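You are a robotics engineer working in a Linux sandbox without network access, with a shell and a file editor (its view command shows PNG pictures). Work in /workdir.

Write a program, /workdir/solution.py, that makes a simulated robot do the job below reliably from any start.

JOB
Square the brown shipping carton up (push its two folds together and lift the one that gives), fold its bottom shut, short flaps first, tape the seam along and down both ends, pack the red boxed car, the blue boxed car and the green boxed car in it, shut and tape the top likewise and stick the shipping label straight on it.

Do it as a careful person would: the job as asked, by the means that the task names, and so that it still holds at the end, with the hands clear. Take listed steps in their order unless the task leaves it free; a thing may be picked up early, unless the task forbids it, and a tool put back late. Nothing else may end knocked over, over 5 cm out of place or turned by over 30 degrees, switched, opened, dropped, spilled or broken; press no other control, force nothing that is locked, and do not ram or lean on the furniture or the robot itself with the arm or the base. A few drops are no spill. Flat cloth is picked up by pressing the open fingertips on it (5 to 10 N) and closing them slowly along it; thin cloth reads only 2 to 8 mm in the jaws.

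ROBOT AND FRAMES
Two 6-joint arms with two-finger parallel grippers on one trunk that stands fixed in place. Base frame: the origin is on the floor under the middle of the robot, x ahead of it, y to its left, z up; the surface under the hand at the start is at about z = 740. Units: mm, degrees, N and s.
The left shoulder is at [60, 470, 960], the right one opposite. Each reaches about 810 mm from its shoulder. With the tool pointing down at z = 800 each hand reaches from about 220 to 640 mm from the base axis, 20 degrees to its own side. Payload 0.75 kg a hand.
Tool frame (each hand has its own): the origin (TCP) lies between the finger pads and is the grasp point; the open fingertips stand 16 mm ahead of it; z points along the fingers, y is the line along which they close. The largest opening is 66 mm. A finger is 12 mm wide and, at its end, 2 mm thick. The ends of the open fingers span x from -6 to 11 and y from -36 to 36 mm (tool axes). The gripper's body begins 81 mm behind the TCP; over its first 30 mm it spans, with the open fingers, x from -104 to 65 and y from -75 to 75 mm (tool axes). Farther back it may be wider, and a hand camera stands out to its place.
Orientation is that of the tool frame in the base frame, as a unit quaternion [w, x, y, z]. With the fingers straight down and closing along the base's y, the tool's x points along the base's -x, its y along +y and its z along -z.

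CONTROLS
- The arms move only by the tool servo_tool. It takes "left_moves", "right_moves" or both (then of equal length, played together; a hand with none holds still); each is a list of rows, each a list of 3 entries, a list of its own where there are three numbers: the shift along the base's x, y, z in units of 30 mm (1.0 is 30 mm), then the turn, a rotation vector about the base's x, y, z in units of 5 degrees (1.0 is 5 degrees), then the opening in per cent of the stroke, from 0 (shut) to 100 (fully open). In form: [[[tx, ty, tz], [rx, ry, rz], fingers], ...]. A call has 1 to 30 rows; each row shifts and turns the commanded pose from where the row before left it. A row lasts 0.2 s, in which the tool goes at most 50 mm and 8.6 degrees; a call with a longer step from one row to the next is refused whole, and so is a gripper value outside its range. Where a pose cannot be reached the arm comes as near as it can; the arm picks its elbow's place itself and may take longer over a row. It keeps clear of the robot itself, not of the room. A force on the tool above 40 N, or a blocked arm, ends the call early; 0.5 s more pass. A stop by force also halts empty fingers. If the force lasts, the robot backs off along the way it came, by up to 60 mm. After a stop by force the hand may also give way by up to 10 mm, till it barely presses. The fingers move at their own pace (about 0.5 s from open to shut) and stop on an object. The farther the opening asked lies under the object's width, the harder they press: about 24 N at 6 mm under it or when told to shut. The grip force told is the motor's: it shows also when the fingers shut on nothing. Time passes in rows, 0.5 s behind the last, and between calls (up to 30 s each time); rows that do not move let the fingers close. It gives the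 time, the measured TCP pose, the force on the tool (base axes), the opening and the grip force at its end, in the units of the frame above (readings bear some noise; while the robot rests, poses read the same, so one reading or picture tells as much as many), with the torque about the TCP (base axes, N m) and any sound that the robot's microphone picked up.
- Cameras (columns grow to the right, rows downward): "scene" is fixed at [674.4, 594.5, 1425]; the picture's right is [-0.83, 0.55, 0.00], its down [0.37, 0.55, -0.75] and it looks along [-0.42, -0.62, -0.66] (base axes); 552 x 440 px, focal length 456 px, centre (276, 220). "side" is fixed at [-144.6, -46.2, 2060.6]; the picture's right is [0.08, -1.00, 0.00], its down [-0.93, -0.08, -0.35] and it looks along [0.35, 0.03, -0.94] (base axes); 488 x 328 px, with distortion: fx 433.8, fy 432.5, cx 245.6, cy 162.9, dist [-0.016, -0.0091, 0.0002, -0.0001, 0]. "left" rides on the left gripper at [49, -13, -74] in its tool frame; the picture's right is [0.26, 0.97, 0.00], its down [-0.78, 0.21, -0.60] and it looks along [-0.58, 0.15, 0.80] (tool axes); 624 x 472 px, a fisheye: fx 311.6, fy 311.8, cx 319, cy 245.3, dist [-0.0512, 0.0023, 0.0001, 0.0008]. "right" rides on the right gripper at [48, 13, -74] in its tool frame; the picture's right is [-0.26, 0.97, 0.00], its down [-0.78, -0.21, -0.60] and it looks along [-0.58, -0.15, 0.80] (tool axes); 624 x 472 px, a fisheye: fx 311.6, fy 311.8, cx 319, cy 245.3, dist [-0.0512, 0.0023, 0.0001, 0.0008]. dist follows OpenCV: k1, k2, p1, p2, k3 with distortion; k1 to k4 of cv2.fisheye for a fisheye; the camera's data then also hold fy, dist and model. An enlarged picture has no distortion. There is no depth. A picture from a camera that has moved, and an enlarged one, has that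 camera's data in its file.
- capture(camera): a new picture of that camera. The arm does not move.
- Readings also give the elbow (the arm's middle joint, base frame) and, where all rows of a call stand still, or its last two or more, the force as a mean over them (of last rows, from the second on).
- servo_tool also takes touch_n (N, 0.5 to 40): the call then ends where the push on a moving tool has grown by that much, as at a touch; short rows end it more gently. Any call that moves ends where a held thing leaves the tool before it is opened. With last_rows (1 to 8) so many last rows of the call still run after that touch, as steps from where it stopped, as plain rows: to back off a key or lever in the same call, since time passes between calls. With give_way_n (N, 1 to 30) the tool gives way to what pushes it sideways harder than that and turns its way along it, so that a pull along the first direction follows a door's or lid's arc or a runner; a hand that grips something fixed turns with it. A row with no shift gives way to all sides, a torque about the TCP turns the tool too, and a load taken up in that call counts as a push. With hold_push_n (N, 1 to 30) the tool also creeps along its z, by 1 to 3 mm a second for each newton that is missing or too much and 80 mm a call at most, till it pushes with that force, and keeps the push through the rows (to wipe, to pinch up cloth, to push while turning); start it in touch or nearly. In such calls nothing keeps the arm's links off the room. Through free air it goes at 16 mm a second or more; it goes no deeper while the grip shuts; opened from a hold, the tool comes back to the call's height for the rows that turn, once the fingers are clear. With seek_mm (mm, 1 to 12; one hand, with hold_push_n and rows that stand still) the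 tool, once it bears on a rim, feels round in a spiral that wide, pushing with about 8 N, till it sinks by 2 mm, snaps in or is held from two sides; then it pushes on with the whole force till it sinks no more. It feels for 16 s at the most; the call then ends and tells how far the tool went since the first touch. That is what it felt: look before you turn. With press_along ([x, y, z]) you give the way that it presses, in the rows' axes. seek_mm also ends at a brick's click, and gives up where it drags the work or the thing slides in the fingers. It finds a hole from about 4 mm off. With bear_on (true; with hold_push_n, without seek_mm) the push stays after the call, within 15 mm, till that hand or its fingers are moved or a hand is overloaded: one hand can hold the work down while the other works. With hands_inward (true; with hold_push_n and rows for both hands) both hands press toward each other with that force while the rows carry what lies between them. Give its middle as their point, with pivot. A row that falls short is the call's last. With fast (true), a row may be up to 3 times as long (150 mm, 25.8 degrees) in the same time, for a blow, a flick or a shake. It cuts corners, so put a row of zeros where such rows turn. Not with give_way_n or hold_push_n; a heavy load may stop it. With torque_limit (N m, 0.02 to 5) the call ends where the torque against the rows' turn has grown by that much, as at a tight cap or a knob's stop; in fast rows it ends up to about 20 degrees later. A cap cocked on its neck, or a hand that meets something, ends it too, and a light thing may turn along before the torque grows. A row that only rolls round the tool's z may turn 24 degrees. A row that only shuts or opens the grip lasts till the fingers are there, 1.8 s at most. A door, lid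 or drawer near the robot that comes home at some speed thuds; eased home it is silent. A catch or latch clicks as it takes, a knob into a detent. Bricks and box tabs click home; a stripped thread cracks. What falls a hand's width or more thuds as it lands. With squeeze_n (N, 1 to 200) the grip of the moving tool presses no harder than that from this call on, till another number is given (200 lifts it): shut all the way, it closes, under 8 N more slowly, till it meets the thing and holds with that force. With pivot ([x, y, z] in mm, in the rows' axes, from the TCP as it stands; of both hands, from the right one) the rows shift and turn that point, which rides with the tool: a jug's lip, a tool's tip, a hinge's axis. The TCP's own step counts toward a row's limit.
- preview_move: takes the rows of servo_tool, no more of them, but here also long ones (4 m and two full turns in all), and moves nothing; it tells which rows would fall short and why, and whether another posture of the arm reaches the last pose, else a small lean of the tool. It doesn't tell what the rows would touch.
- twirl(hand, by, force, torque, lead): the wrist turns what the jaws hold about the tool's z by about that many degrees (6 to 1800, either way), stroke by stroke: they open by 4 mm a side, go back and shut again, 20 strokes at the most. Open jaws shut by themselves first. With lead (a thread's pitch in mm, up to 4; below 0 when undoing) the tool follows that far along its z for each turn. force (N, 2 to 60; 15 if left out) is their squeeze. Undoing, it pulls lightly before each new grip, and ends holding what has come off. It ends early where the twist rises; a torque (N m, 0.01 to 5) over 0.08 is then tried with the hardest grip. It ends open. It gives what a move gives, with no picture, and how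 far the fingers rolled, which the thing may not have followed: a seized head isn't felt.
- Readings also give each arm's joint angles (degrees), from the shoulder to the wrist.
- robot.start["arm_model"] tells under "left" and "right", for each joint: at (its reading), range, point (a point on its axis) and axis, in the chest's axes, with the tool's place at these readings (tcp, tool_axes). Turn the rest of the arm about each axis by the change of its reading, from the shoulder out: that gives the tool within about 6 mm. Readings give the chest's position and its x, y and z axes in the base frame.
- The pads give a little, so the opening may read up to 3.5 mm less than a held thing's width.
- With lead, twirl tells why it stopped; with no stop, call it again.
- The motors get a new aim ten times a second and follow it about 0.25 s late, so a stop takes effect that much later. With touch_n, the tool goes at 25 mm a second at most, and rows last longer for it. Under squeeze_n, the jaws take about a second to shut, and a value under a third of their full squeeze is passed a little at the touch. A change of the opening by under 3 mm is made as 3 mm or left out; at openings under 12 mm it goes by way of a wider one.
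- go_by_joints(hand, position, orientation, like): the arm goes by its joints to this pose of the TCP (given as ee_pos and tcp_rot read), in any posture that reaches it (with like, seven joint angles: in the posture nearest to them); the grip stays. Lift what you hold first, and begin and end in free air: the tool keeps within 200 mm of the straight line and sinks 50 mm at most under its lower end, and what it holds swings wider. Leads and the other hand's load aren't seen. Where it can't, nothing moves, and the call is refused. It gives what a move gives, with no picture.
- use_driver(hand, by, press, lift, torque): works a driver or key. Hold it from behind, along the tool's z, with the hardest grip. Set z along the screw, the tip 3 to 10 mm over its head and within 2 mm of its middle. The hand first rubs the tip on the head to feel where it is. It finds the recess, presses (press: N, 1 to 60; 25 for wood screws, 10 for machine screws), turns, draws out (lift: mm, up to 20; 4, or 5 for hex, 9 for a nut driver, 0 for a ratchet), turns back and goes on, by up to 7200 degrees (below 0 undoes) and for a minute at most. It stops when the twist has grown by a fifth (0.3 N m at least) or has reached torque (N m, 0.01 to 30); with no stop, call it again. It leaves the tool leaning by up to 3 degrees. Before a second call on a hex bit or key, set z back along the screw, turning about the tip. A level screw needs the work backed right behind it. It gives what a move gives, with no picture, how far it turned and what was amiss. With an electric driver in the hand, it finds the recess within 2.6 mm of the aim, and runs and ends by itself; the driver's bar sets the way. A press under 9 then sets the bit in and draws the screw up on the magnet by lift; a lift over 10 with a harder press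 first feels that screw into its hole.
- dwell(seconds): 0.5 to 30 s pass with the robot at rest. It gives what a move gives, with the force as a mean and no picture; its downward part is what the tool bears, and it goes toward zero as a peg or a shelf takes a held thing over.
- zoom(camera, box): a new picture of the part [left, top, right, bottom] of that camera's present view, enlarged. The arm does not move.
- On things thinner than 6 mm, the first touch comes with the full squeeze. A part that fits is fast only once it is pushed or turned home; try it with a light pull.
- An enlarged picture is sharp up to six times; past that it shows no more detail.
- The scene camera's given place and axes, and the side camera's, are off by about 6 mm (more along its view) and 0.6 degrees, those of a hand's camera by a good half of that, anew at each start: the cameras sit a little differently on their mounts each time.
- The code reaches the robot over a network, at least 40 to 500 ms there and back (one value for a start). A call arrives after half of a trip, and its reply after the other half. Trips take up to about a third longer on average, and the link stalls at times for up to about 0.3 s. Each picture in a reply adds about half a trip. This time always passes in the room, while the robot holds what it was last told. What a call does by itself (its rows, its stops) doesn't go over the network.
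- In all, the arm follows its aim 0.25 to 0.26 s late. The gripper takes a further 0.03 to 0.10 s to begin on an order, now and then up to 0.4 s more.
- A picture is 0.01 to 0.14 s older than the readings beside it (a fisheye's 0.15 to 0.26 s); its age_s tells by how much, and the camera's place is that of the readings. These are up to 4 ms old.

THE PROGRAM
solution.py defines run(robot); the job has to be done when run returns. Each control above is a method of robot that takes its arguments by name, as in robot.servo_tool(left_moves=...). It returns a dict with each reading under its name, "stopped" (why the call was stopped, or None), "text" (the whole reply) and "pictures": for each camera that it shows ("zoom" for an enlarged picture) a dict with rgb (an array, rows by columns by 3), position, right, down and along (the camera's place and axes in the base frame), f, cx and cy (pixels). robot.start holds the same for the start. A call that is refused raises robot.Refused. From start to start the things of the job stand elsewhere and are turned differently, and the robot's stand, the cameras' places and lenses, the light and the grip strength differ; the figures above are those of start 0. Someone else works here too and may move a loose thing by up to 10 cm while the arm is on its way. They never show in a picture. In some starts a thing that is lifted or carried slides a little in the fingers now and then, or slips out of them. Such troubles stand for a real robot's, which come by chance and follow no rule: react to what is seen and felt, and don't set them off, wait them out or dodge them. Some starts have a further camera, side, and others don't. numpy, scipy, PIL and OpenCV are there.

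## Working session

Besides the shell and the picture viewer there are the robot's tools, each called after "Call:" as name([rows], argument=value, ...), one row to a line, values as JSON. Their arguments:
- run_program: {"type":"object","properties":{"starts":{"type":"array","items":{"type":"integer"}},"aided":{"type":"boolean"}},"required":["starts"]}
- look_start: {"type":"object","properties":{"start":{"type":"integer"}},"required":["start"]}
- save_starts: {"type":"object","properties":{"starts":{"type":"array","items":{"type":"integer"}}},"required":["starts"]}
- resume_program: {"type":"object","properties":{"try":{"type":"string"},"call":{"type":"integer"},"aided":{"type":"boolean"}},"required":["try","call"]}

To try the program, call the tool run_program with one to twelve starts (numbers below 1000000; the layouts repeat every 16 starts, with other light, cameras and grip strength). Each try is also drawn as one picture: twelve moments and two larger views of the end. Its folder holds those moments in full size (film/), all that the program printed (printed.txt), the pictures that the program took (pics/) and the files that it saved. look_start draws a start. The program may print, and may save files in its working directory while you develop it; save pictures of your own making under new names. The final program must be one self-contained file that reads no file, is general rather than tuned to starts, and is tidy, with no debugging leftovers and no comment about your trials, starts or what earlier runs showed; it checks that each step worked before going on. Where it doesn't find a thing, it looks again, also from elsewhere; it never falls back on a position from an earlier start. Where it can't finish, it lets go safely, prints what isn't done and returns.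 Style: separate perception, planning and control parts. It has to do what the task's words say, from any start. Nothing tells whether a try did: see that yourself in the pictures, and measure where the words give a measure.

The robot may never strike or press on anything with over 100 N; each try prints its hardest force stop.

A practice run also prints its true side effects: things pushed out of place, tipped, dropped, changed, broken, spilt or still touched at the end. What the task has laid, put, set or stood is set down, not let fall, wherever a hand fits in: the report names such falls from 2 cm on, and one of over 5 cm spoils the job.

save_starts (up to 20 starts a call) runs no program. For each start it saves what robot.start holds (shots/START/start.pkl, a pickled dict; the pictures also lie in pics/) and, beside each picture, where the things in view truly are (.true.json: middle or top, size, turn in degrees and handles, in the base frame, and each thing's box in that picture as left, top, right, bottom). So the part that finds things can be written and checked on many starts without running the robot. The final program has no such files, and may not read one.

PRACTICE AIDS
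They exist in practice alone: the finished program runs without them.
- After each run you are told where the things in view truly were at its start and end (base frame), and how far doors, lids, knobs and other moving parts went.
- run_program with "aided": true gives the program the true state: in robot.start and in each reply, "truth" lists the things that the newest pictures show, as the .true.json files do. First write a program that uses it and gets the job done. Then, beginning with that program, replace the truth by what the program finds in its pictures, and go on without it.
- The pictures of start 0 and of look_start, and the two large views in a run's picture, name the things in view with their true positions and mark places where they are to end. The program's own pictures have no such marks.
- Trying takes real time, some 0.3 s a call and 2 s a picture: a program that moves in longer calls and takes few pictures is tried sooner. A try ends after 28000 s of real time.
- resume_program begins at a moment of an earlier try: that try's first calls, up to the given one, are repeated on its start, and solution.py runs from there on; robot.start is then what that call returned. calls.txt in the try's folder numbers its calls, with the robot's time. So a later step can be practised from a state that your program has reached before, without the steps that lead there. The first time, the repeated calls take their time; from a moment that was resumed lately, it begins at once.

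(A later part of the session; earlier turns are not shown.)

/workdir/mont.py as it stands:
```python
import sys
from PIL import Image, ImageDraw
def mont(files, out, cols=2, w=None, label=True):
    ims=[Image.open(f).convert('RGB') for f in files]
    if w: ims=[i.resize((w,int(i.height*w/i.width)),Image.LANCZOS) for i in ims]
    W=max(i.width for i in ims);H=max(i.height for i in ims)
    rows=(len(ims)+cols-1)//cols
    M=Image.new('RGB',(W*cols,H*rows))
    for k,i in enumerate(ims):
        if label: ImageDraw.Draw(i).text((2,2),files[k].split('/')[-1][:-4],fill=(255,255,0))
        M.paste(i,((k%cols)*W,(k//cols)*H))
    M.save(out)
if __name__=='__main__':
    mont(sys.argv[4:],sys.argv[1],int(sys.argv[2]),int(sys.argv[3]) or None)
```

```bash
cd /workdir; cat src/b_cam.py src/c_perc.py src/d_shape.py
```

```text
# ---------------------------------------------------------------- camera model

class View:
    """A picture with the model of the camera that took it."""

    def __init__(self, picture):
        self.rgb = np.ascontiguousarray(picture["rgb"])
        R = np.column_stack([picture["right"], picture["down"], picture["along"]])
        self.pose = Pose(picture["position"], Rotation.from_matrix(R).as_matrix())
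        self.f = vec(picture["f"], picture.get("fy", picture["f"]))
        self.c = vec(picture["cx"], picture["cy"])
        self.fisheye = picture.get("model") == "fisheye"
        self.dist = np.array(picture.get("dist", np.zeros(5)), float)
        self.size = vec(self.rgb.shape[1], self.rgb.shape[0])
        self.hidden = np.zeros(self.rgb.shape[:2], bool)
        self.table_tint = self.tint = self.light = None
        self.ballots = {}

    def _fisheye_radius(self, angle):
        k, a2 = self.dist, angle * angle
        return angle * (1 + a2 * (k[0] + a2 * (k[1] + a2 * (k[2] + a2 * k[3]))))

    def _radial_gain(self, r2):
        return 1 + r2 * (self.dist[0] + r2 * self.dist[1])

    def pixels(self, points, pose=None):
        """Where points of the base frame show, as array indices (column, row)."""
        q = (pose or self.pose).local(points)
        if self.fisheye:
            r = np.maximum(np.hypot(q[..., 0], q[..., 1]), 1e-9)
            xy = q[..., :2] * (self._fisheye_radius(np.arctan2(r, q[..., 2])) / r)[..., None]
        else:
            xy = q[..., :2] / np.maximum(q[..., 2:], 1e-3)
            xy = xy * self._radial_gain(np.minimum((xy ** 2).sum(-1, keepdims=True), 2.0))
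        return xy * self.f + self.c - 0.5

    def rays(self, pixels, pose=None):
        """Unit directions, in the base frame, along which pixels look."""
        xy = (np.asarray(pixels, float) + 0.5 - self.c) / self.f
        if self.fisheye:
            r = np.maximum(np.linalg.norm(xy, axis=-1, keepdims=True), 1e-9)
            angle = r.copy()
            for _ in range(8):
                angle = angle + r - self._fisheye_radius(angle)
            d = np.concatenate([xy / r * np.sin(angle), np.cos(angle)], -1)
        else:
            ideal = xy
            for _ in range(5):
                ideal = xy / self._radial_gain((ideal ** 2).sum(-1, keepdims=True))
            d = np.concatenate([ideal, np.ones_like(xy[..., :1])], -1)
            d /= np.linalg.norm(d, axis=-1, keepdims=True)
        return d @ (pose or self.pose).R.T

    def without(self, balls):
        """The same view, blind to what lies behind these balls (x, y, z, radius) or outside a fisheye's circle."""
        step = 4
        grid = np.stack(np.meshgrid(*[np.arange(step / 2, n, step) - 0.5 for n in self.size]), -1)
        rays, offsets = self.rays(grid), balls[:, :3] - self.pose.p
        distance = np.linalg.norm(offsets, axis=1)
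        apart = distance > 1.5 * balls[:, 3]
        edge = np.sqrt(np.maximum(distance ** 2 - (1.15 * balls[:, 3] + 1.5) ** 2, 0))
        hidden = (rays @ offsets[apart].T > edge[apart]).any(-1)
        if self.fisheye:
            hidden |= np.linalg.norm(grid - self.c, axis=-1) > 0.5 * self.size[0]
        view = copy(self)
        view.hidden = self.hidden | (cv2.resize(hidden.astype(np.float32), self.rgb.shape[1::-1]) > 0.25)
        view.ballots = {}
        return view

    def inside(self, pixels, margin=2):
        return np.all((pixels >= margin) & (pixels <= self.size - 1 - margin), axis=-1)


def hand_camera(side):
    """A hand camera's nominal pose in its tool's frame."""
    s = SIDE[side]
    R = np.column_stack([(-0.26 * s, 0.97, 0), (-0.78, -0.21 * s, -0.6), (-0.58, -0.15 * s, 0.8)])
    return Pose((48.5, 13 * s, -74), Rotation.from_matrix(R).as_matrix())


# ---------------------------------------------------------------- perception: colours and edges

TABLE = 740.0
LONG, SHORT, TALL = 200.0, 145.0, 106.0
LONG_FLAP, SHORT_FLAP = 73.0, 70.0
USUAL_TABLE = vec(-0.02, -0.11)
# Each stuff's tint against the table's: its direction, the strengths at which it begins and is sure, its scatter.
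STUFFS = {"card": (-42, 0.09, 0.19, 0.55), "tape": (-52, 0.33, 0.45, 0.35), "red": (3, 0.17, 0.4, 0.45),
          "blue": (124, 0.25, 0.45, 0.35), "green": (-153, 0.22, 0.42, 0.3), "paper": (90, 0.025, 0.075, 0.6),
          "dark": (105, 0.03, 0.1, 0.7)}
PRINTED = ("red", "blue", "green", "paper")


def sample(image, pixels):
    """Bilinear look-up of an array of pixels."""
    grid = np.asarray(pixels, np.float32)
    flat = grid if grid.ndim == 3 else grid.reshape(1, -1, 2)
    out = cv2.remap(image, flat[..., 0], flat[..., 1], cv2.INTER_LINEAR, borderMode=cv2.BORDER_REPLICATE)
    return out.reshape(grid.shape[:-1] + image.shape[2:])


def tint_of(rgb):
    """Red and blue against green, as logarithms."""
    return np.log((rgb[..., ::2] + 8) / (rgb[..., 1:2] + 8))


def table_tint(view):
    """The tint in which a camera shows the bare table."""
    rgb, seen = plan_view(view, cv2.blur(view.rgb.astype(np.float32), (3, 3)), Pose((0, 0, TABLE)),
                          np.arange(260, 640, 5.0), np.arange(-520, 520, 5.0))
    light = rgb[seen].max(1)
    tints = tint_of(rgb[seen])[(light > 0.6 * np.percentile(light, 90)) & (light < 253)]
    likely = np.exp(-((tints - USUAL_TABLE) ** 2).sum(1) / (2 * 0.12 ** 2))
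    near = cdist(tints[::len(tints) // 300 + 1], tints) < 0.03
    return np.median(tints[near[(near @ likely).argmax()]], axis=0)


def colours(view):
    """Each pixel's brightness against the table's, and its tint less the table's."""
    if view.tint is None:
        rgb = cv2.GaussianBlur(view.rgb.astype(np.float32), (0, 0), 0.7)
        view.tint = (tint_of(rgb) - view.table_tint).astype(np.float32)
        light = rgb.max(-1)
        bare = light[(np.linalg.norm(view.tint, axis=-1) < 0.05) & (light > 70)]
        view.light = light / np.float32(np.median(bare) if len(bare) > 2000 else 200)
    return view.light, view.tint


def ramp(values, low, high):
    return np.clip((values - low) / (high - low), 0, 1)


def ballot(view, stuff):
    """For each pixel from 1 (it shows this stuff) to -1 (it doesn't); 0 where that can't be told."""
    if stuff not in view.ballots:
        light, tint = colours(view)
        direction, faint, full, spread = STUFFS[stuff]
        along = tint @ heading(direction)[:2].astype(np.float32)
        across = np.abs(tint @ heading(direction + 90)[:2].astype(np.float32))
        share = ramp(along, faint, full) * ramp(spread * along + 0.03 - across, -0.04, 0.04)
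        if stuff == "paper":
            share *= ramp(light, 0.6, 0.8)
        if stuff == "dark":
            share *= ramp(light, 0.85, 0.65)
        if stuff in PRINTED:
            share = np.maximum(share, ndimage.binary_erosion(ndimage.binary_fill_holes(share > 0.5), iterations=2))
        view.ballots[stuff] = ((2 * share - 1) * ramp(light, 0.06, 0.16) * ~view.hidden).astype(np.float32)
    return view.ballots[stuff]


def plan_view(view, image, frame, xs, ys):
    """An image resampled onto the x-y plane of a frame (rows along x), and where the camera sees it."""
    X, Y = np.meshgrid(xs, ys, indexing="ij")
    points = frame.at(np.stack([X, Y, 0 * X], -1))
    pixels = view.pixels(points)
    seen = view.inside(pixels) & (view.pose.local(points)[..., 2] > 0) & (sample(np.float32(view.hidden), pixels) == 0)
    return sample(image, pixels), seen


def edge_normals(view, pose, points, tangents, outward):
    """Pixels of edge points and the outward normals of the edges in the picture."""
    pixels = view.pixels(points, pose)
    along = view.pixels(points + tangents, pose) - pixels
    normals = np.stack([along[:, 1], -along[:, 0]], -1)
    normals /= np.maximum(np.linalg.norm(normals, axis=1, keepdims=True), 1e-9)
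    sign = ((view.pixels(points + outward, pose) - pixels) * normals).sum(1)
    return pixels, normals * np.where(sign < 0, -1, 1)[:, None]


def find_card_edges(view, pixels, normals, reach):
    """Where card ends against a light ground, searched along the normals."""
    light, tint = colours(view)
    warmth = tint[..., 0] - tint[..., 1]
    steps = np.arange(-reach - 4, reach + 4.01, 0.5)
    probes = pixels[:, None] + normals[:, None] * steps[None, :, None]
    warm, bright = sample(warmth, probes), sample(light, probes)
    fall = (warm[:, 4:-12] - warm[:, 12:-4]) * (bright[:, 16:] > 0.7 * bright[:, :-16])
    rows, best = np.arange(len(pixels)), fall.argmax(1)
    window = warm[rows[:, None], best[:, None] + np.arange(17)]
    level = (window[:, :8].max(1) + window[:, -1]) / 2
    above = window - level[:, None]
    crossing = (above[:, :-1] >= 0) & (above[:, 1:] < 0)
    k = np.where(crossing, np.abs(np.arange(16) - 7.5), 99).argmin(1)
    share = above[rows, k] / np.maximum(above[rows, k] - above[rows, k + 1], 1e-6)
    found = pixels + normals * (steps[best + k] + 0.5 * share)[:, None]
    good = (crossing.any(1) & (fall[rows, best] > 0.13) & (best > 0) & (best < fall.shape[1] - 1)
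            & (window[:, :8].max(1) > 0.18) & view.inside(found, 6))
    return found, good


# ---------------------------------------------------------------- perception: the flat carton

def flat_outline():
    """Upper and lower rim points, tangents and normals of the flat carton, in its own frame."""
    left, right, lift = -LONG / 2, LONG / 2 + SHORT, 5.0
    long_v, short_v = TALL / 2 + LONG_FLAP + 0.4, TALL / 2 + SHORT_FLAP + 0.2
    edges = [((left - 0.4, -48), (left - 0.4, 48), (-1, 0)), ((right + 0.3, -48), (right + 0.3, 48), (1, 0))]
    for s in (-1, 1):
        edges += [((left + 3.1, 58 * s), (left + 3.1, 118 * s), (-1, 0)),
                  ((right - 3.3, 58 * s), (right - 3.3, 118 * s), (1, 0)),
                  ((left + 8, long_v * s), (right - 7, long_v * s), (0, s))]
    rims, tangents, normals = [], [], []
    for a, b, normal in edges:
        a, b = vec(*a), vec(*b)
        for u, v in np.linspace(a, b, int(np.linalg.norm(b - a) / 6) + 1):
            on_end = normal[0] == 0
            upper_v = np.sign(v) * short_v if on_end and u < left + SHORT else v
            lower_v = np.sign(v) * short_v if on_end and u > LONG / 2 else v
            rims.append([(u, upper_v, 9.5 + 3.3 * min(1, (u - left) / SHORT)),
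                         (u, lower_v, 0.3 + lift * max(0, (u - LONG / 2) / SHORT))])
            tangents.append(np.append(unit(b - a), 0))
            normals.append((*normal, 0))
    return np.array(rims), np.array(tangents), np.array(normals, float)


FLAT_OUTLINE = flat_outline()


def moved_camera(pose, values):
    return Pose(pose.p + values[:3], from_rotvec(values[3:]) @ pose.R)


def sight_flat_carton(view, frame, doubt):
    """The camera's pose in the flat carton's frame, with a weight matrix; None if the outline won't fit."""
    rims, tangents, outward = FLAT_OUTLINE
    camera = frame.inv() @ view.pose
    values = np.zeros(6)
    for reach in [r for r in (45, 25, 12) if r <= 2 * doubt] + [6, 4, 4]:
        pose, scale = moved_camera(camera, values), max(0.5, reach / 6.5)
        pixels, normals = edge_normals(view, pose, rims[:, 0], tangents, outward)
        lower = view.pixels(rims[:, 1], pose)
        outer = ((lower - pixels) * normals).sum(1) > 0
        found, good = find_card_edges(view, np.where(outer[:, None], lower, pixels), normals, reach)
        if good.sum() < 50:
            return None
        points = np.where(outer[:, None], rims[:, 1], rims[:, 0])[good]

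        def misfit(x):
            across = ((view.pixels(points, moved_camera(camera, x)) - found[good]) * normals[good]).sum(1)
            return np.append(across, x / vec(30, 30, 30, 10, 10, 10) * scale)

        fit = least_squares(misfit, values, loss="cauchy", f_scale=scale, max_nfev=25)
        values = fit.x
    close = np.abs(fit.fun[:-6]) < 1.0
    sides = {tuple(n) for n in outward[good][close] if (outward[good][close] == n).all(1).sum() >= 8}
    if close.sum() < 60 or close.mean() < 0.7 or len(sides) < 3:
        return None
    weight = np.linalg.cholesky(fit.jac[:-6].T @ fit.jac[:-6] + 1e-6 * np.eye(6)).T / 3
    return moved_camera(camera, values), weight


def sighting_misfit(sighting, frame, camera):
    seen, weight = sighting
    camera = frame.inv() @ camera
    return weight @ np.append(camera.p - seen.p, to_rotvec(camera.R @ seen.R.T))


def place_flat_carton(sightings, frame):
    """The flat carton's frame that best suits pairs of a sighting and the camera's pose."""
    def misfit(x):
        return np.concatenate([sighting_misfit(sighting, slid(frame, x), camera) for sighting, camera in sightings])

    return slid(frame, least_squares(misfit, np.zeros(3), loss="soft_l1", f_scale=2.0).x)


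def calibrate_arms(shots, frame, errors):
    """Both arms' errors and the carton's frame that explain the sightings; also each one's misfit.

    A shot is (side, joint readings, camera in the tool's frame, sighting)."""
    spread = np.tile(ArmErrors.SPREAD, 2)

    def unpack(x):
        values = (x[3:] * spread).reshape(2, -1)
        return (frame @ nudge(vec(x[0], x[1], 0, 0, 0, x[2])),
                {side: ArmErrors(side, v) for side, v in zip(SIDES, values)})

    def misfit(x):
        carton, arms = unpack(x)
        return np.concatenate([x[3:], x[:3] / 100] + [
            sighting_misfit(sighting, carton, arms[side].tool(joints) @ mount @ arms[side].mount)
            for side, joints, mount, sighting in shots])

    start = np.concatenate([np.zeros(3)] + [errors[side].values / ArmErrors.SPREAD for side in SIDES])
    fit = least_squares(misfit, start, max_nfev=6)
    fit = least_squares(misfit, fit.x, loss="soft_l1", f_scale=2.0, max_nfev=8)
    return (*unpack(fit.x), np.linalg.norm(fit.fun[len(start):].reshape(-1, 6), axis=1))


# ---------------------------------------------------------------- perception: fitting shapes to pictures
#
# A shape is a list of parts, painted in turn; a part is a set of flat faces of one stuff.

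RING = 24
Part = namedtuple("Part", "stuff rings weight", defaults=[1.0])
Fit = namedtuple("Fit", "frame values agreement")


def ring(corners):
    """Points round a face, close enough to follow the bends of a fisheye."""
    corners = np.asarray(corners, float)
    return np.linspace(corners, np.roll(corners, -1, 0), RING // len(corners), endpoint=False, axis=1).reshape(-1, 3)


def sheet(low, high, z):
    return ring([(low[0], low[1], z), (high[0], low[1], z), (high[0], high[1], z), (low[0], high[1], z)])[None]


def disc(x, y, z, radius):
    return np.array([vec(x, y, z) + radius * heading(a) for a in np.arange(RING) * 360 / RING])[None]


def prism(top, depth, sides=4):
    """A face and the walls that hang under it."""
    upper = top[0, ::RING // sides]
    return np.concatenate([top, [ring([a, b, b - depth * EZ, a - depth * EZ])
                                 for a, b in zip(upper, np.roll(upper, 1, 0))]])


def painted(view, shape, frame, border=0):
    """Which part, counted from 1, each pixel shows within a window of the picture; and that window."""
    outlines = [view.pixels(frame.at(part.rings)) for part in shape]
    every = np.concatenate(outlines).reshape(-1, 2)
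    low = np.clip(every.min(0) - 1 - border, 0, view.size - 1).astype(int)
    high = np.clip(every.max(0) + 2 + border, low + 1, view.size).astype(int)
    canvas = np.zeros((high - low)[::-1], np.uint8)
    for number, faces in enumerate(outlines, 1):
        for face in np.int32(np.clip(faces - low, -2000, 2000) * 16):
            cv2.fillPoly(canvas, [face], number, cv2.LINE_8, 4)
    return canvas, np.s_[low[1]:high[1], low[0]:high[0]]


def support(views, shape, frame):
    """The sum of the votes of all pixels that a shape covers."""
    total = 0.0
    for view in views:
        canvas, window = painted(view, shape, frame)
        total += sum(part.weight * float(ballot(view, part.stuff)[window][canvas == number].sum())
                     for number, part in enumerate(shape, 1))
    return total


def agreement(views, shape, frame):
    """How well the pictures bear out a shape's outline: 1 where all agrees, 0 where nothing does."""
    votes, count = 0.0, 150.0
    for view in views:
        canvas, window = painted(view, shape, frame, 8)
        for stuff in {part.stuff for part in shape}:
            own = np.isin(canvas, [n for n, part in enumerate(shape, 1) if part.stuff == stuff])
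            depth = ndimage.distance_transform_edt(own) - ndimage.distance_transform_edt(~own)
            band = (np.abs(depth) > 1.2) & (np.abs(depth) < 4.5) & own.any()
            cast = ballot(view, stuff)[window]
            inner, outer = cast[band & own], cast[band & ~own]
            told = min(np.abs(inner).sum(), np.abs(outer).sum())
            if told > 0:
                votes += told * (inner.sum() / np.abs(inner).sum() - outer.sum() / np.abs(outer).sum()) / 2
                count += told
    return votes / count


def mean_vote(views, stuff, points):
    """From 1 where all points show a stuff to -1 where none does; 0 where they aren't seen."""
    votes = [sample(ballot(view, stuff), pixels) * view.inside(pixels) for view in views for pixels in [view.pixels(points)]]
    return float(np.sum(votes) / (np.abs(votes).sum() + 1))


def facing_views(views, point, outward):
    return [view for view in views if unit(view.pose.p - point) @ outward > 0.3]


def fit_shape(views, model, spread):
    """The values, near zero, for which the shape and frame that model gives suit the pictures best."""
    spread = np.asarray(spread, float)

    def cost(x):
        return 3 * x @ x - support(views, *model(x * spread))

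    x = np.zeros(len(spread))
    for step in (1.0, -0.4, 0.15):
        simplex = x + step * np.eye(len(x) + 1, len(x), -1)
        x = minimize(cost, x, method="Nelder-Mead", options=dict(
            initial_simplex=simplex, xatol=abs(step) / 12, fatol=np.inf, maxfev=70 * len(x))).x
    shape, frame = model(x * spread)
    return Fit(frame, x * spread, agreement(views, shape, frame))


def slid(frame, values):
    """A frame shifted on the table and turned about its upright."""
    return Pose(frame.p + vec(values[0], values[1], 0), rot_z(values[2]) @ frame.R)


def fit_on_table(views, shape, frame, spread=(10, 10, 6)):
    return fit_shape(views, lambda values: (shape, slid(frame, values)), spread)


def fit_held(views, shape, frame, pivot, spread):
    """Fit a thing that may have shifted and turned about a point of its own; a spread of 0 rules that motion out."""
    free = np.eye(6)[np.flatnonzero(spread)]
    return fit_shape(views, lambda values: (shape, frame @ Pose(pivot) @ nudge(values @ free) @ Pose(-pivot)),
                     free @ spread)


def spot(views, shape, height, yaws, near=None, taken=()):
    """Rough frame of a shape whose origin is at this height: on the table or near a point, but not at taken ones."""
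    cell = 5.0
    xs, ys = np.arange(0, 950, cell), np.arange(-700, 700, cell)
    reach = int(max(np.hypot(*part.rings.T[:2]).max() for part in shape) / cell) + 6
    plans = []
    for part in shape:
        votes, told = np.zeros((2, len(xs), len(ys)), np.float32)
        level = Pose((0, 0, height + (part.rings[..., 2].min() + part.rings[..., 2].max()) / 2))
        for view in views:
            plan, seen = plan_view(view, ballot(view, part.stuff), level, xs, ys)
            votes += plan * seen
            told += np.abs(plan) * seen
        plans.append(votes / (told + 0.3))
    X, Y = np.meshgrid(xs, ys, indexing="ij")
    allowed = (X > 150) & (np.abs(Y) < 560) if near is None else np.hypot(X - near[0], Y - near[1]) < 160
    for point in taken:
        allowed &= np.hypot(X - point[0], Y - point[1]) > 70
    best = (-np.inf, None)
    for yaw in yaws:
        canvas, score = np.zeros((2 * reach + 1,) * 2, np.uint8), 0.0
        for number, part in enumerate(shape, 1):
            for face in part.rings @ rot_z(yaw).T:
                cv2.fillPoly(canvas, [np.int32((face[:, 1::-1] / cell + reach) * 16)], number, cv2.LINE_8, 4)
        for number, (part, plan) in enumerate(zip(shape, plans), 1):
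            alike = np.isin(canvas, [n for n, other in enumerate(shape, 1) if other.stuff == part.stuff])
            own, around = canvas == number, ndimage.binary_dilation(alike, iterations=4) & ~alike
            if own.any():
                kernel = np.float32(own / own.sum() - around / around.sum())
                score = score + cv2.filter2D(plan, -1, kernel, borderType=cv2.BORDER_CONSTANT)
        i, j = np.unravel_index(np.where(allowed, score, -np.inf).argmax(), X.shape)
        best = max(best, (score[i, j], Pose((xs[i], ys[j], height), rot_z(yaw))), key=lambda pair: pair[0])
    return best[1]


# ---------------------------------------------------------------- perception: the things' shapes

CAR = vec(122, 52, 43)
LABEL_HEIGHT = TABLE + 75
FLAT_CARTON = [Part("card", sheet((-LONG / 2, -126), (LONG / 2 + SHORT, 126), 9))]
# The gun's frame lies on the outer face of its side plate, x along the handle toward the roller and z along the roller.
GUN = [Part("tape", np.concatenate([prism(disc(34, 25, 53.5, 53), 48, 12),
                                    [ring([(82, 46, 5), (127, -42, 5), (127, -42, 53), (82, 46, 53)])]])),
       Part("red", disc(34, 25, 53.5, 36.5)), Part("red", prism(sheet((-155, -10), (-27, 10), 44), 30))]
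# The label's y points from its free end into the feeder.
LABEL = [Part("paper", sheet((-38, -57), (38, 57), 0))]
FEEDER = [Part("dark", prism(sheet((-59, -26), (59, 83), -1), 74))] + LABEL
# The leaflet's frame lies in the middle of its board's foot, y away from the robot.
LEAFLET_TOP = vec(0, 124, 265)
LEAFLET = [Part("paper", ring([(-210, 0, 0), (210, 0, 0), LEAFLET_TOP + 210 * EX, LEAFLET_TOP - 210 * EX])[None])]


def car_shape(colour, size=CAR):
    faces = prism(sheet(-size / 2, size / 2, size[2] / 2), size[2])
    return [Part(colour, faces[1:]), Part(colour, faces[:1], 2.0)]


def find_leaflet(views):
    frames = [Pose((x, y, TABLE), rot_z(yaw)) for x in range(520, 880, 45) for y in range(-240, 241, 60)
              for yaw in (-115, -90, -65)]
    return fit_on_table(views, LEAFLET, max(frames, key=lambda frame: support(views, LEAFLET, frame)), (30, 30, 12))


# ---------------------------------------------------------------- perception: the standing carton
#
# The rim is a frame in the middle of the open end, level with the long flaps' creases, x along the seam.
# Flaps are counted round from the one at +x; a flap's angle is 0 upright and 90 shut.

RIM_ON_FLAPS, RIM_ON_BOTTOM = 179.7, 108.5
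CREASES = np.array([(101.9, 0, -3.8), (0, 74.4, 0), (-101.9, 0, -3.8), (0, -74.4, 0)])
HALF_WALLS = vec(103.75, 76.25)
Carton = namedtuple("Carton", "rim depth flaps")


def carton_shape(depth, flaps, skew=0.0):
    faces = [prism(sheet(-HALF_WALLS, HALF_WALLS, 0), depth)]
    for number, angle in enumerate(flaps):
        half = (SHORT, LONG)[number % 2] / 2 - 3
        crease = Pose(CREASES[number], rot_z(90 * number) @ rot_y(-angle))
        faces += [crease.at(ring([(x, -half, 0), (x, half, 0), (x, half, 73.5), (x, -half, 73.5)]))[None]
                  for x in (-1.9, 1.9)]
    faces = np.concatenate(faces)
    faces[..., 0] += faces[..., 1] * np.tan(np.radians(skew))
    return [Part("card", faces)]


def tape_patches(rim):
    """Points that tape must cover, on the seam and on the end at -x, each with the direction that they face."""
    return [(rim.at(lattice(range(-95, 96, 10), (-10, 0, 10), [2])), rim.z),
            (rim.at(lattice([-HALF_WALLS[0]], (-10, 0, 10), range(-30, -9, 4))), -rim.x)]


def fit_carton(views, expected):
    """The carton as the pictures show it, how far its walls are out of square, and the agreement."""
    depth, flaps = expected.depth, np.array(expected.flaps, float)
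    rim = fit_on_table(views, carton_shape(depth, flaps), expected.rim, (25, 25, 8)).frame
    for number in (1, 3, 0, 2):
        def merit(angle):
            trial = np.where(np.arange(4) == number, angle, flaps)
            return support(views, carton_shape(depth, trial), rim) - 8 * abs(angle - expected.flaps[number])

        flaps[number] = max([flaps[number], -35, -18, 0, 18, 36, 54, 72, 90], key=merit)

    def model(values):
        return carton_shape(depth, flaps + vec(0, values[3], 0, values[4]), values[5]), slid(rim, values)

    fit = fit_shape(views, model, (4, 4, 2, 4, 4, 2))
    return Carton(fit.frame, depth, flaps + vec(0, fit.values[3], 0, fit.values[4])), fit.values[5], fit.agreement
```

```bash
cd /workdir; cat src/dev.py; cat show.sh sl.sh ev.sh; ./sl.sh 087_start7 170 60
```

```text
# ---------------------------------------------------------------- dev helpers
import pickle, time, sys, os, traceback
from PIL import Image
np.set_printoptions(precision=1, suppress=True, linewidth=220)
_log=None
def log(*a):
    global _log
    if _log is None: _log=open('log.txt','w')
    print(*a,file=_log,flush=True)
def short(n): return n.replace('brown shipping ','').replace('carton ','')
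def iv(v): return '('+','.join(str(int(round(x))) for x in v)+')'
class Spy:
    def __init__(s,robot): s._r=robot; s.start=robot.start; s.Refused=robot.Refused; s.n=0; s.truth={}; s.fresh={}; s.clock=0; s.take(robot.start)
    def take(s,r):
        if 'truth' in r and r.get('pictures'): s.fresh={short(t['name']):t for t in r['truth']}; s.truth.update(s.fresh)
        s.clock=r.get('clock',s.clock)
    def __getattr__(s,k):
        f=getattr(s._r,k)
        def g(**kw):
            r=f(**kw); s.n+=1; s.take(r)
            snd=[l for l in r['text'].split('\n') if l and not l.startswith(('stops so far','left_','right_','clock','chest','left joints allow','right joints allow','stopped'))] if k!='capture' else []
            if r.get('stopped') or snd: log('    !',s.n,k,r.get('stopped') or '',str(snd)[:200])
            return r
        return g
def _enc(v):
    if isinstance(v,Pose): return ('POSE',v.p,v.R)
    if isinstance(v,Box): return ('BOX',v.frame.p,v.frame.R,v.half*2)
    if isinstance(v,ArmErrors): return ('ERR',v.side,v.values)
    if isinstance(v,Grip): return ('GRIP',*map(_enc,v))
    if isinstance(v,Carton): return ('CARTON',_enc(v.rim),v.depth,v.flaps)
    if isinstance(v,dict): return {k:_enc(x) for k,x in v.items()}
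    if isinstance(v,list): return [_enc(x) for x in v]
    return v
def _dec(v):
    if isinstance(v,tuple) and v and isinstance(v[0],str):
        if v[0]=='POSE': return Pose(*v[1:])
        if v[0]=='BOX': return Box(Pose(*v[1:3]),v[3])
        if v[0]=='ERR': return ArmErrors(*v[1:])
        if v[0]=='GRIP': return Grip(*map(_dec,v[1:]))
        if v[0]=='CARTON': return Carton(_dec(v[1]),*v[2:])
    if isinstance(v,dict): return {k:_dec(x) for k,x in v.items()}
    if isinstance(v,list): return [_dec(x) for x in v]
    return v
def dump_view(v,name,**extra):
    d=_enc({k:x for k,x in v.__dict__.items() if k in('pose','f','c','fisheye','dist','size','camera','joints','mount','table_tint')}); d['png']=cv2.imencode('.png',v.rgb)[1]; d['hid']=np.packbits(v.hidden); d['extra']=_enc(extra)
    pickle.dump(d,open(name+'.view','wb'))
def read_view(path):
    d=pickle.load(open(path,'rb')); v=View.__new__(View); v.rgb=cv2.imdecode(d.pop('png'),1); h=d.pop('hid'); v.hidden=np.unpackbits(h)[:v.rgb.shape[0]*v.rgb.shape[1]].reshape(v.rgb.shape[:2])>0
    v.tint=v.table_tint=None; v.ballots={}; v.__dict__.update(_dec(d)); v.name=os.path.basename(path)[:-5]; return v
def tpose(t): return Pose(t['centre'],rot_z(t['yaw']))
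def tgun(t):
    c,h=vec(*t['centre']),vec(*t['handles'][0]); R=rot_z(t['yaw']); return Pose((c+h)/2-R@vec(-47,8.5,29),R)
def tight(rig,side,pose,without=()):
    room=rig.room(side,without); out=[]
    for q in rig.arms[side].errors.solutions(pose):
        g=room.gaps(q); n=room.names+['arm']; out.append(f"{iv(q)} m{joint_margin(q):.0f} "+' '.join(f'{n[k]}:{g[k]:.0f}' for k in np.argsort(g)[:3]))
    log('tight',side,' | '.join(out))
def wrapf(owner,name,after=None,before=None):
    f=owner[name] if isinstance(owner,dict) else getattr(owner,name)
    def g(*a,**k):
        c=before and before(*a,**k); r=f(*a,**k); after and after(r,*a,**k); return r
    owner.__setitem__(name,g) if isinstance(owner,dict) else setattr(owner,name,g)
SHOT=[0]; CAMS=['scene']; HALF=230
def shoot(rig,p,half=None):
    for cam in CAMS:
        r=rig.robot._r; pic=r.capture(camera=cam)['pictures'][cam]; v=View(pic); im=v.rgb
        if cam not in SIDES:
            c=v.pixels(vec(*p)); h=(half or HALF)*v.f[0]/np.linalg.norm(vec(*p)-v.pose.p)
            b=[int(max(0,c[0]-h)),int(max(0,c[1]-h)),int(min(v.size[0],c[0]+h)),int(min(v.size[1],c[1]+h))]; im=cv2.resize(im[b[1]:b[3],b[0]:b[2]],None,fx=2,fy=2,interpolation=cv2.INTER_CUBIC)
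        Image.fromarray(im).save(f'f{SHOT[0]:02d}{cam}.png')
    SHOT[0]+=1
J=None; DRY=False
def instrument():
    G=globals()
    def init(s,*a):
        Exception.__init__(s,*a); st=traceback.extract_stack()[:-1]; log('  TROUBLE',J.rig.robot.n,*a,'@',' '.join(f'{f.name}:{f.lineno}' for f in st[-6:] if f.name not in('g','dev_run')))
    Trouble.__init__=init
    def looked(v,rig,cam):
        v.name=f'v{rig.robot.n:04d}{cam}'; w=J.watch
        dump_view(v,v.name,truth=rig.robot.fresh,carton=w.carton,flat=w.flat,places=w.places,arms={s:a.pose for s,a in rig.arms.items()},held=J.held)
    DRY or wrapf(Rig,'look',looked)
    perform=Rig.perform
    def perf(rig,steps,lag=30.):
        out=[]
        try:
            for s in steps:
                try: perform(rig,[s],lag)
                finally:
                    out.append('/'.join(iv(rig.arms[k].lag()) for k in s.hands))
                    if G.get('FILM') and G['FILM'](sys._getframe(1).f_code.co_name,len(steps)): shoot(rig,np.mean([rig.arms[k].tip for k in s.hands],axis=0))
        finally: DRY or log('   do',sys._getframe(1).f_code.co_name,sys._getframe(1).f_lineno,f'#{rig.robot.n}',' '.join(out))
    Rig.perform=perf
    wrapf(Rig,'grip',lambda r,rig,side,o: log('   grip',side,o,r))
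    def chosen(r,options,rate,*a,**k):
        if any(f.name=='choose' for f in traceback.extract_stack()) or G.get('INNER'): return
        who=sys._getframe(2).f_code.co_name
        if who in('best_pinch','best_drag','best_grip','best_home') and r[1]>8: return
        log('  chose',who,desc(r[0]),'%.0f'%r[1])
        if r[1]<5:
            G['INNER']=1
            for o in ([r[0]] if r[0] is not None else [o for o,c in sorted(options,key=lambda p:p[1])[:2]]):
                v=[]
                for x in rate(o):
                    v.append('%.0f'%x)
                    if x<-99: break
                log('  rated',who,desc(o),' '.join(v))
            G['INNER']=0
    wrapf(G,'choose',chosen)
    def explain(rig,steps,grips,without=('carton',),pace=1):
        for side,grip in grips.items():
            hand=rig.arms[side].hand(grip); P=track(steps,side); q,sc=rig.best_posture(side,P,without,hand)
            if q is not None and sc<5:
                room=rig.room(side,without,hand,True); P=[a.toward(b,x) for a,b in zip(P,P[1:]+P[-1:]) for x in (0,.25,.5,.75)]; w=[]
                for i,q in enumerate(room.follow(P,q) or []): g=room.gaps(q)[:-1]; w.append(min((g.min(),room.names[g.argmin()]),(2*joint_margin(q),'joint'),(q[2]-20,'elbow'),(2*abs(q[4])-10,'wrist'))+(i/4,iv(q)))
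                log('  tight',[f.name for f in traceback.extract_stack() if f.name in dir(Job) and f.name not in('at_carton','achieve','attempt')][-1],side,'%.0f'%sc,'%.0f %s step%.1f %s'%min(w) if w else '')
    wrapf(Rig,'begin',before=explain)
    if DRY: return
    nm=lambda views:','.join(getattr(v,'name','?')[1:6] for v in views[:5])
    def shadow(stuff,frame):
        T=J.rig.robot.fresh; k={'red':'red boxed car','blue':'blue boxed car','green':'green boxed car','tape':'red tape gun','dark':'shipping label','paper':'shipping label'}.get(stuff)
        if k not in T or 'centre' not in T[k]: return ''
        t=J.gauge@(tgun(T[k]) if stuff=='tape' else tpose(T[k])); return f"err{iv(frame.p-t.p)} {wrap(yaw_of(frame.x)-yaw_of(t.x),180):.0f} tilt{T[k].get('tilt')}"
    def fitted(r,views,shape,frame,*a):
        who=sys._getframe(2).f_code.co_name
        if who!='fit_carton': log('  fit',who,shape[0].stuff,nm(views),desc(r.frame),'d',np.round(r.values,1),'a%.2f'%r.agreement,shadow(shape[0].stuff,r.frame))
    wrapf(G,'fit_on_table',fitted); wrapf(G,'fit_held',fitted)
    def cfit(r,views,e):
        T=J.rig.robot.truth; s=' '.join(''.join(w[0] for w in k.split())+'=%g'%t['now'] for k,t in sorted(T.items()) if 'now' in t and abs(t['now'])>0.9 and k not in ('back wall','right wall'))
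        if 'inside' in T: t=J.gauge@Pose(T['inside']['top'],rot_z(T['inside']['yaw'])); s+=f" err{iv((r[0].rim.p-t.p)[:2])} {wrap(yaw_of(r[0].rim.x)-yaw_of(t.x),180):.0f}"
        log('  carton',nm(views),desc(r[0].rim),'d',iv(r[0].rim.p-e.rim.p),iv(r[0].flaps),'skew%.0f a%.2f'%r[1:],'|',s)
    wrapf(G,'fit_carton',cfit)
    wrapf(G,'calibrate_arms',lambda r,shots,*a: len(shots)>7 and log('  calib',len(shots),iv(r[2]),desc(r[0])))
    wrapf(G,'spot',lambda r,views,shape,*a: log('  spot',shape[0].stuff,desc(r)))
def desc(o):
    if isinstance(o,Pose): return f'{iv(o.p)}{yaw_of(o.x):.0f}'
    if isinstance(o,Grip): return 'G'+iv(o.at.p)+iv(o.at.z*10)
    if isinstance(o,(tuple,list)): return '['+' '.join(map(desc,o))+']'
    return str(o)
def state(job):
    w=job.watch; r=job.rig
    return _enc(dict(arms={k:a.__dict__ for k,a in r.arms.items()},things=r.things,tints=r.table_tints,truth=r.robot.truth,watch={k:v for k,v in w.__dict__.items() if k not in('rig','views')},job={k:v for k,v in job.__dict__.items() if k not in('rig','watch')}))
def dev_run(robot,first=0,last=99,ck=None,after=None):
    global J
    robot=Spy(robot); instrument()
    if ck:
        n,d=pickle.load(open(f'/workdir/runs/{ck}/stage{first}.pkl','rb')); d=_dec(d); robot.start=dict(robot.start,pictures={}); robot.n=n
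    job=J=Job(robot); job.gauge=Pose()
    if ck:
        for s,a in d['arms'].items(): job.rig.arms[s].__dict__.update(a)
        job.rig.things=d['things']; job.rig.table_tints=d['tints']; robot.truth={**d['truth'],**robot.truth}; job.watch.__dict__.update(d['watch']); job.__dict__.update(d['job']); job.rig.note(robot.start)
    for k,(name,stage) in list(enumerate(job.stages()))[first:last+1]:
        log('STAGE',k,name,'call',robot.n,'clock',robot.clock,'cpu %.0f'%time.process_time())
        try: stage()
        except (Trouble,robot.Refused) as e: log('GAVE UP',repr(e)); return job
        if k==0 and 'carton' in robot.truth and not DRY:
            c=robot.truth['carton']; job.gauge=job.watch.flat@Pose(c['centre'][:2]+[740],rot_z(c['yaw'])).inv(); log('  gauge',iv(job.watch.flat.p-c['centre']),'%.1f'%yaw_of(job.gauge.x))
        job.rig.dwell(0.5); pickle.dump((robot.n,state(job)),open(f'stage{k+1}.pkl','wb'))
    log('END call',robot.n,'clock',robot.clock,'cpu %.0f'%time.process_time()); after and after(job)
    return job
#!/bin/bash
d=$(ls -d runs/* | tail -1); echo $d; cut -c1-${3:-260} $d/log.txt; grep -A12 Traceback $d/printed.txt | tail -8
rm -f m.png; ls $d/f[0-9]*.png >/dev/null 2>&1 && python3 mont.py m.png ${1:-4} ${2:-480} $d/f[0-9]*.png
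exit 0
#!/bin/bash
# sl.sh run [cut] : short log
grep -v "^   do \|heard: rip\|^   grip\|  spot " runs/$1*/log.txt | cut -c1-${2:-170} | head -${3:-150}; grep -A12 Traceback runs/$1*/printed.txt | tail -8
#!/bin/bash
# ev.sh run... : events only
for r in "$@"; do for d in runs/$r*; do echo "== $d"; awk '/^STAGE/{st=$2} /TROUBLE|GAVE UP|^END|rated|tight|gauge/ || (/^    !/ && !/heard: rip|heard: snap/) {print "["st"] " $0}' $d/log.txt | cut -c1-200 | head -25; grep -A14 Traceback $d/printed.txt | tail -6; done; done
STAGE 2 squaring the carton up call 69 clock 146.2 cpu 0
  chose place_flat_carton (490,-14,749)-98 14
  chose best_standing (405,10,920)-102 17
  fit flat_stayed card 0072l,0073r (499,58,740)-99 d [-1.2  0.1 -0.6] a0.56 
END call 105 clock 213.7 cpu 5
```

```bash
cd /workdir; cut -c1-900 runs/087_start7/log.txt; echo; grep -n "do open_flat" runs/086_start7/log.txt | cut -c1-900; ls runs/087_start7; python3 mont.py m.png 6 330 runs/087_start7/f[0-9]*.png
```

```text
STAGE 2 squaring the carton up call 69 clock 146.2 cpu 0
  chose place_flat_carton (490,-14,749)-98 14
  chose best_standing (405,10,920)-102 17
  fit flat_stayed card 0072l,0073r (499,58,740)-99 d [-1.2  0.1 -0.6] a0.56 
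   do open_flat_carton 2194 #74 (1,1,0)/(1,-1,-1)
   do open_flat_carton 2196 #79 (-1,0,0)/(1,0,-1) (-1,0,0)/(1,1,-1)
   do open_flat_carton 2201 #80 (-2,1,-1)/(1,-1,2)
   do open_flat_carton 2203 #89 (-2,-4,0)/(-1,2,-1) (-3,0,-1)/(-2,0,-1) (0,3,-1)/(-1,4,1) (0,3,-1)/(-3,7,2) (-2,-1,-1)/(-3,8,2) (-4,-5,-2)/(-6,11,0)
   do open_flat_carton 2205 #104 (-5,-5,1)/(-1,1,0) (2,5,2)/(2,-3,-1) (2,5,0)/(1,-3,-1) (1,3,-1)/(2,-4,-3) (1,3,-1)/(3,-3,-1) (0,2,0)/(3,-4,-2) (1,2,-2)/(3,-3,0) (0,1,-2)/(3,-3,2) (2,3,-2)/(2,-1,-3) (-2,1,-2)/(3,-1,-5) (-4,-2,-4)/(-3,3,-6) (1,2,-2)/(3,-4,-3) (1,1,-2)/(2,-1,-2) (0,1,-2)/(-1,2,-1) (0,1,-1)/(1,1,-2)
END call 105 clock 213.7 cpu 5

25:   do open_flat_carton 2194 #75 (-1,0,-2)/(0,0,-1)
26:   do open_flat_carton 2196 #80 (0,1,0)/(-2,-1,-2) (0,1,0)/(-1,0,-1)
27:   do open_flat_carton 2201 #81 (0,0,0)/(0,1,1)
28:   do open_flat_carton 2203 #90 (-4,-5,0)/(1,1,-1) (-4,-1,-2)/(-1,-2,-1) (-2,2,-1)/(-2,3,1) (-1,3,-1)/(-3,4,-1) (-1,2,-1)/(-3,3,-2) (-2,2,-3)/(-2,3,-3)
29:   do open_flat_carton 2205 #105 (-4,-2,1)/(-3,4,-1) (3,7,0)/(2,-4,-1) (2,6,0)/(2,-3,-1) (0,4,0)/(2,-3,-2) (0,4,0)/(3,-5,-2) (1,4,-2)/(3,-3,-3) (1,4,-2)/(2,-2,-3) (-1,3,-4)/(2,-2,-2) (0,3,-1)/(3,-2,-1) (-1,1,-2)/(4,-2,-1) (1,2,-2)/(3,-3,-1) (-1,2,-2)/(4,-3,-1) (0,2,-2)/(2,-2,-3) (0,1,0)/(1,-1,-1) (0,2,-1)/(1,1,-2)
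calls.txt
f00scene.png
f01scene.png
f02scene.png
f03scene.png
f04scene.png
f05scene.png
f06scene.png
f07scene.png
f08scene.png
f09scene.png
f10scene.png
f11scene.png
f12scene.png
f13scene.png
f14scene.png
f15scene.png
f16scene.png
f17scene.png
f18scene.png
f19scene.png
f20scene.png
film
film.png
log.txt
pics
printed.txt
solution.py
stage3.pkl
v0072left.view
v0073right.view
```

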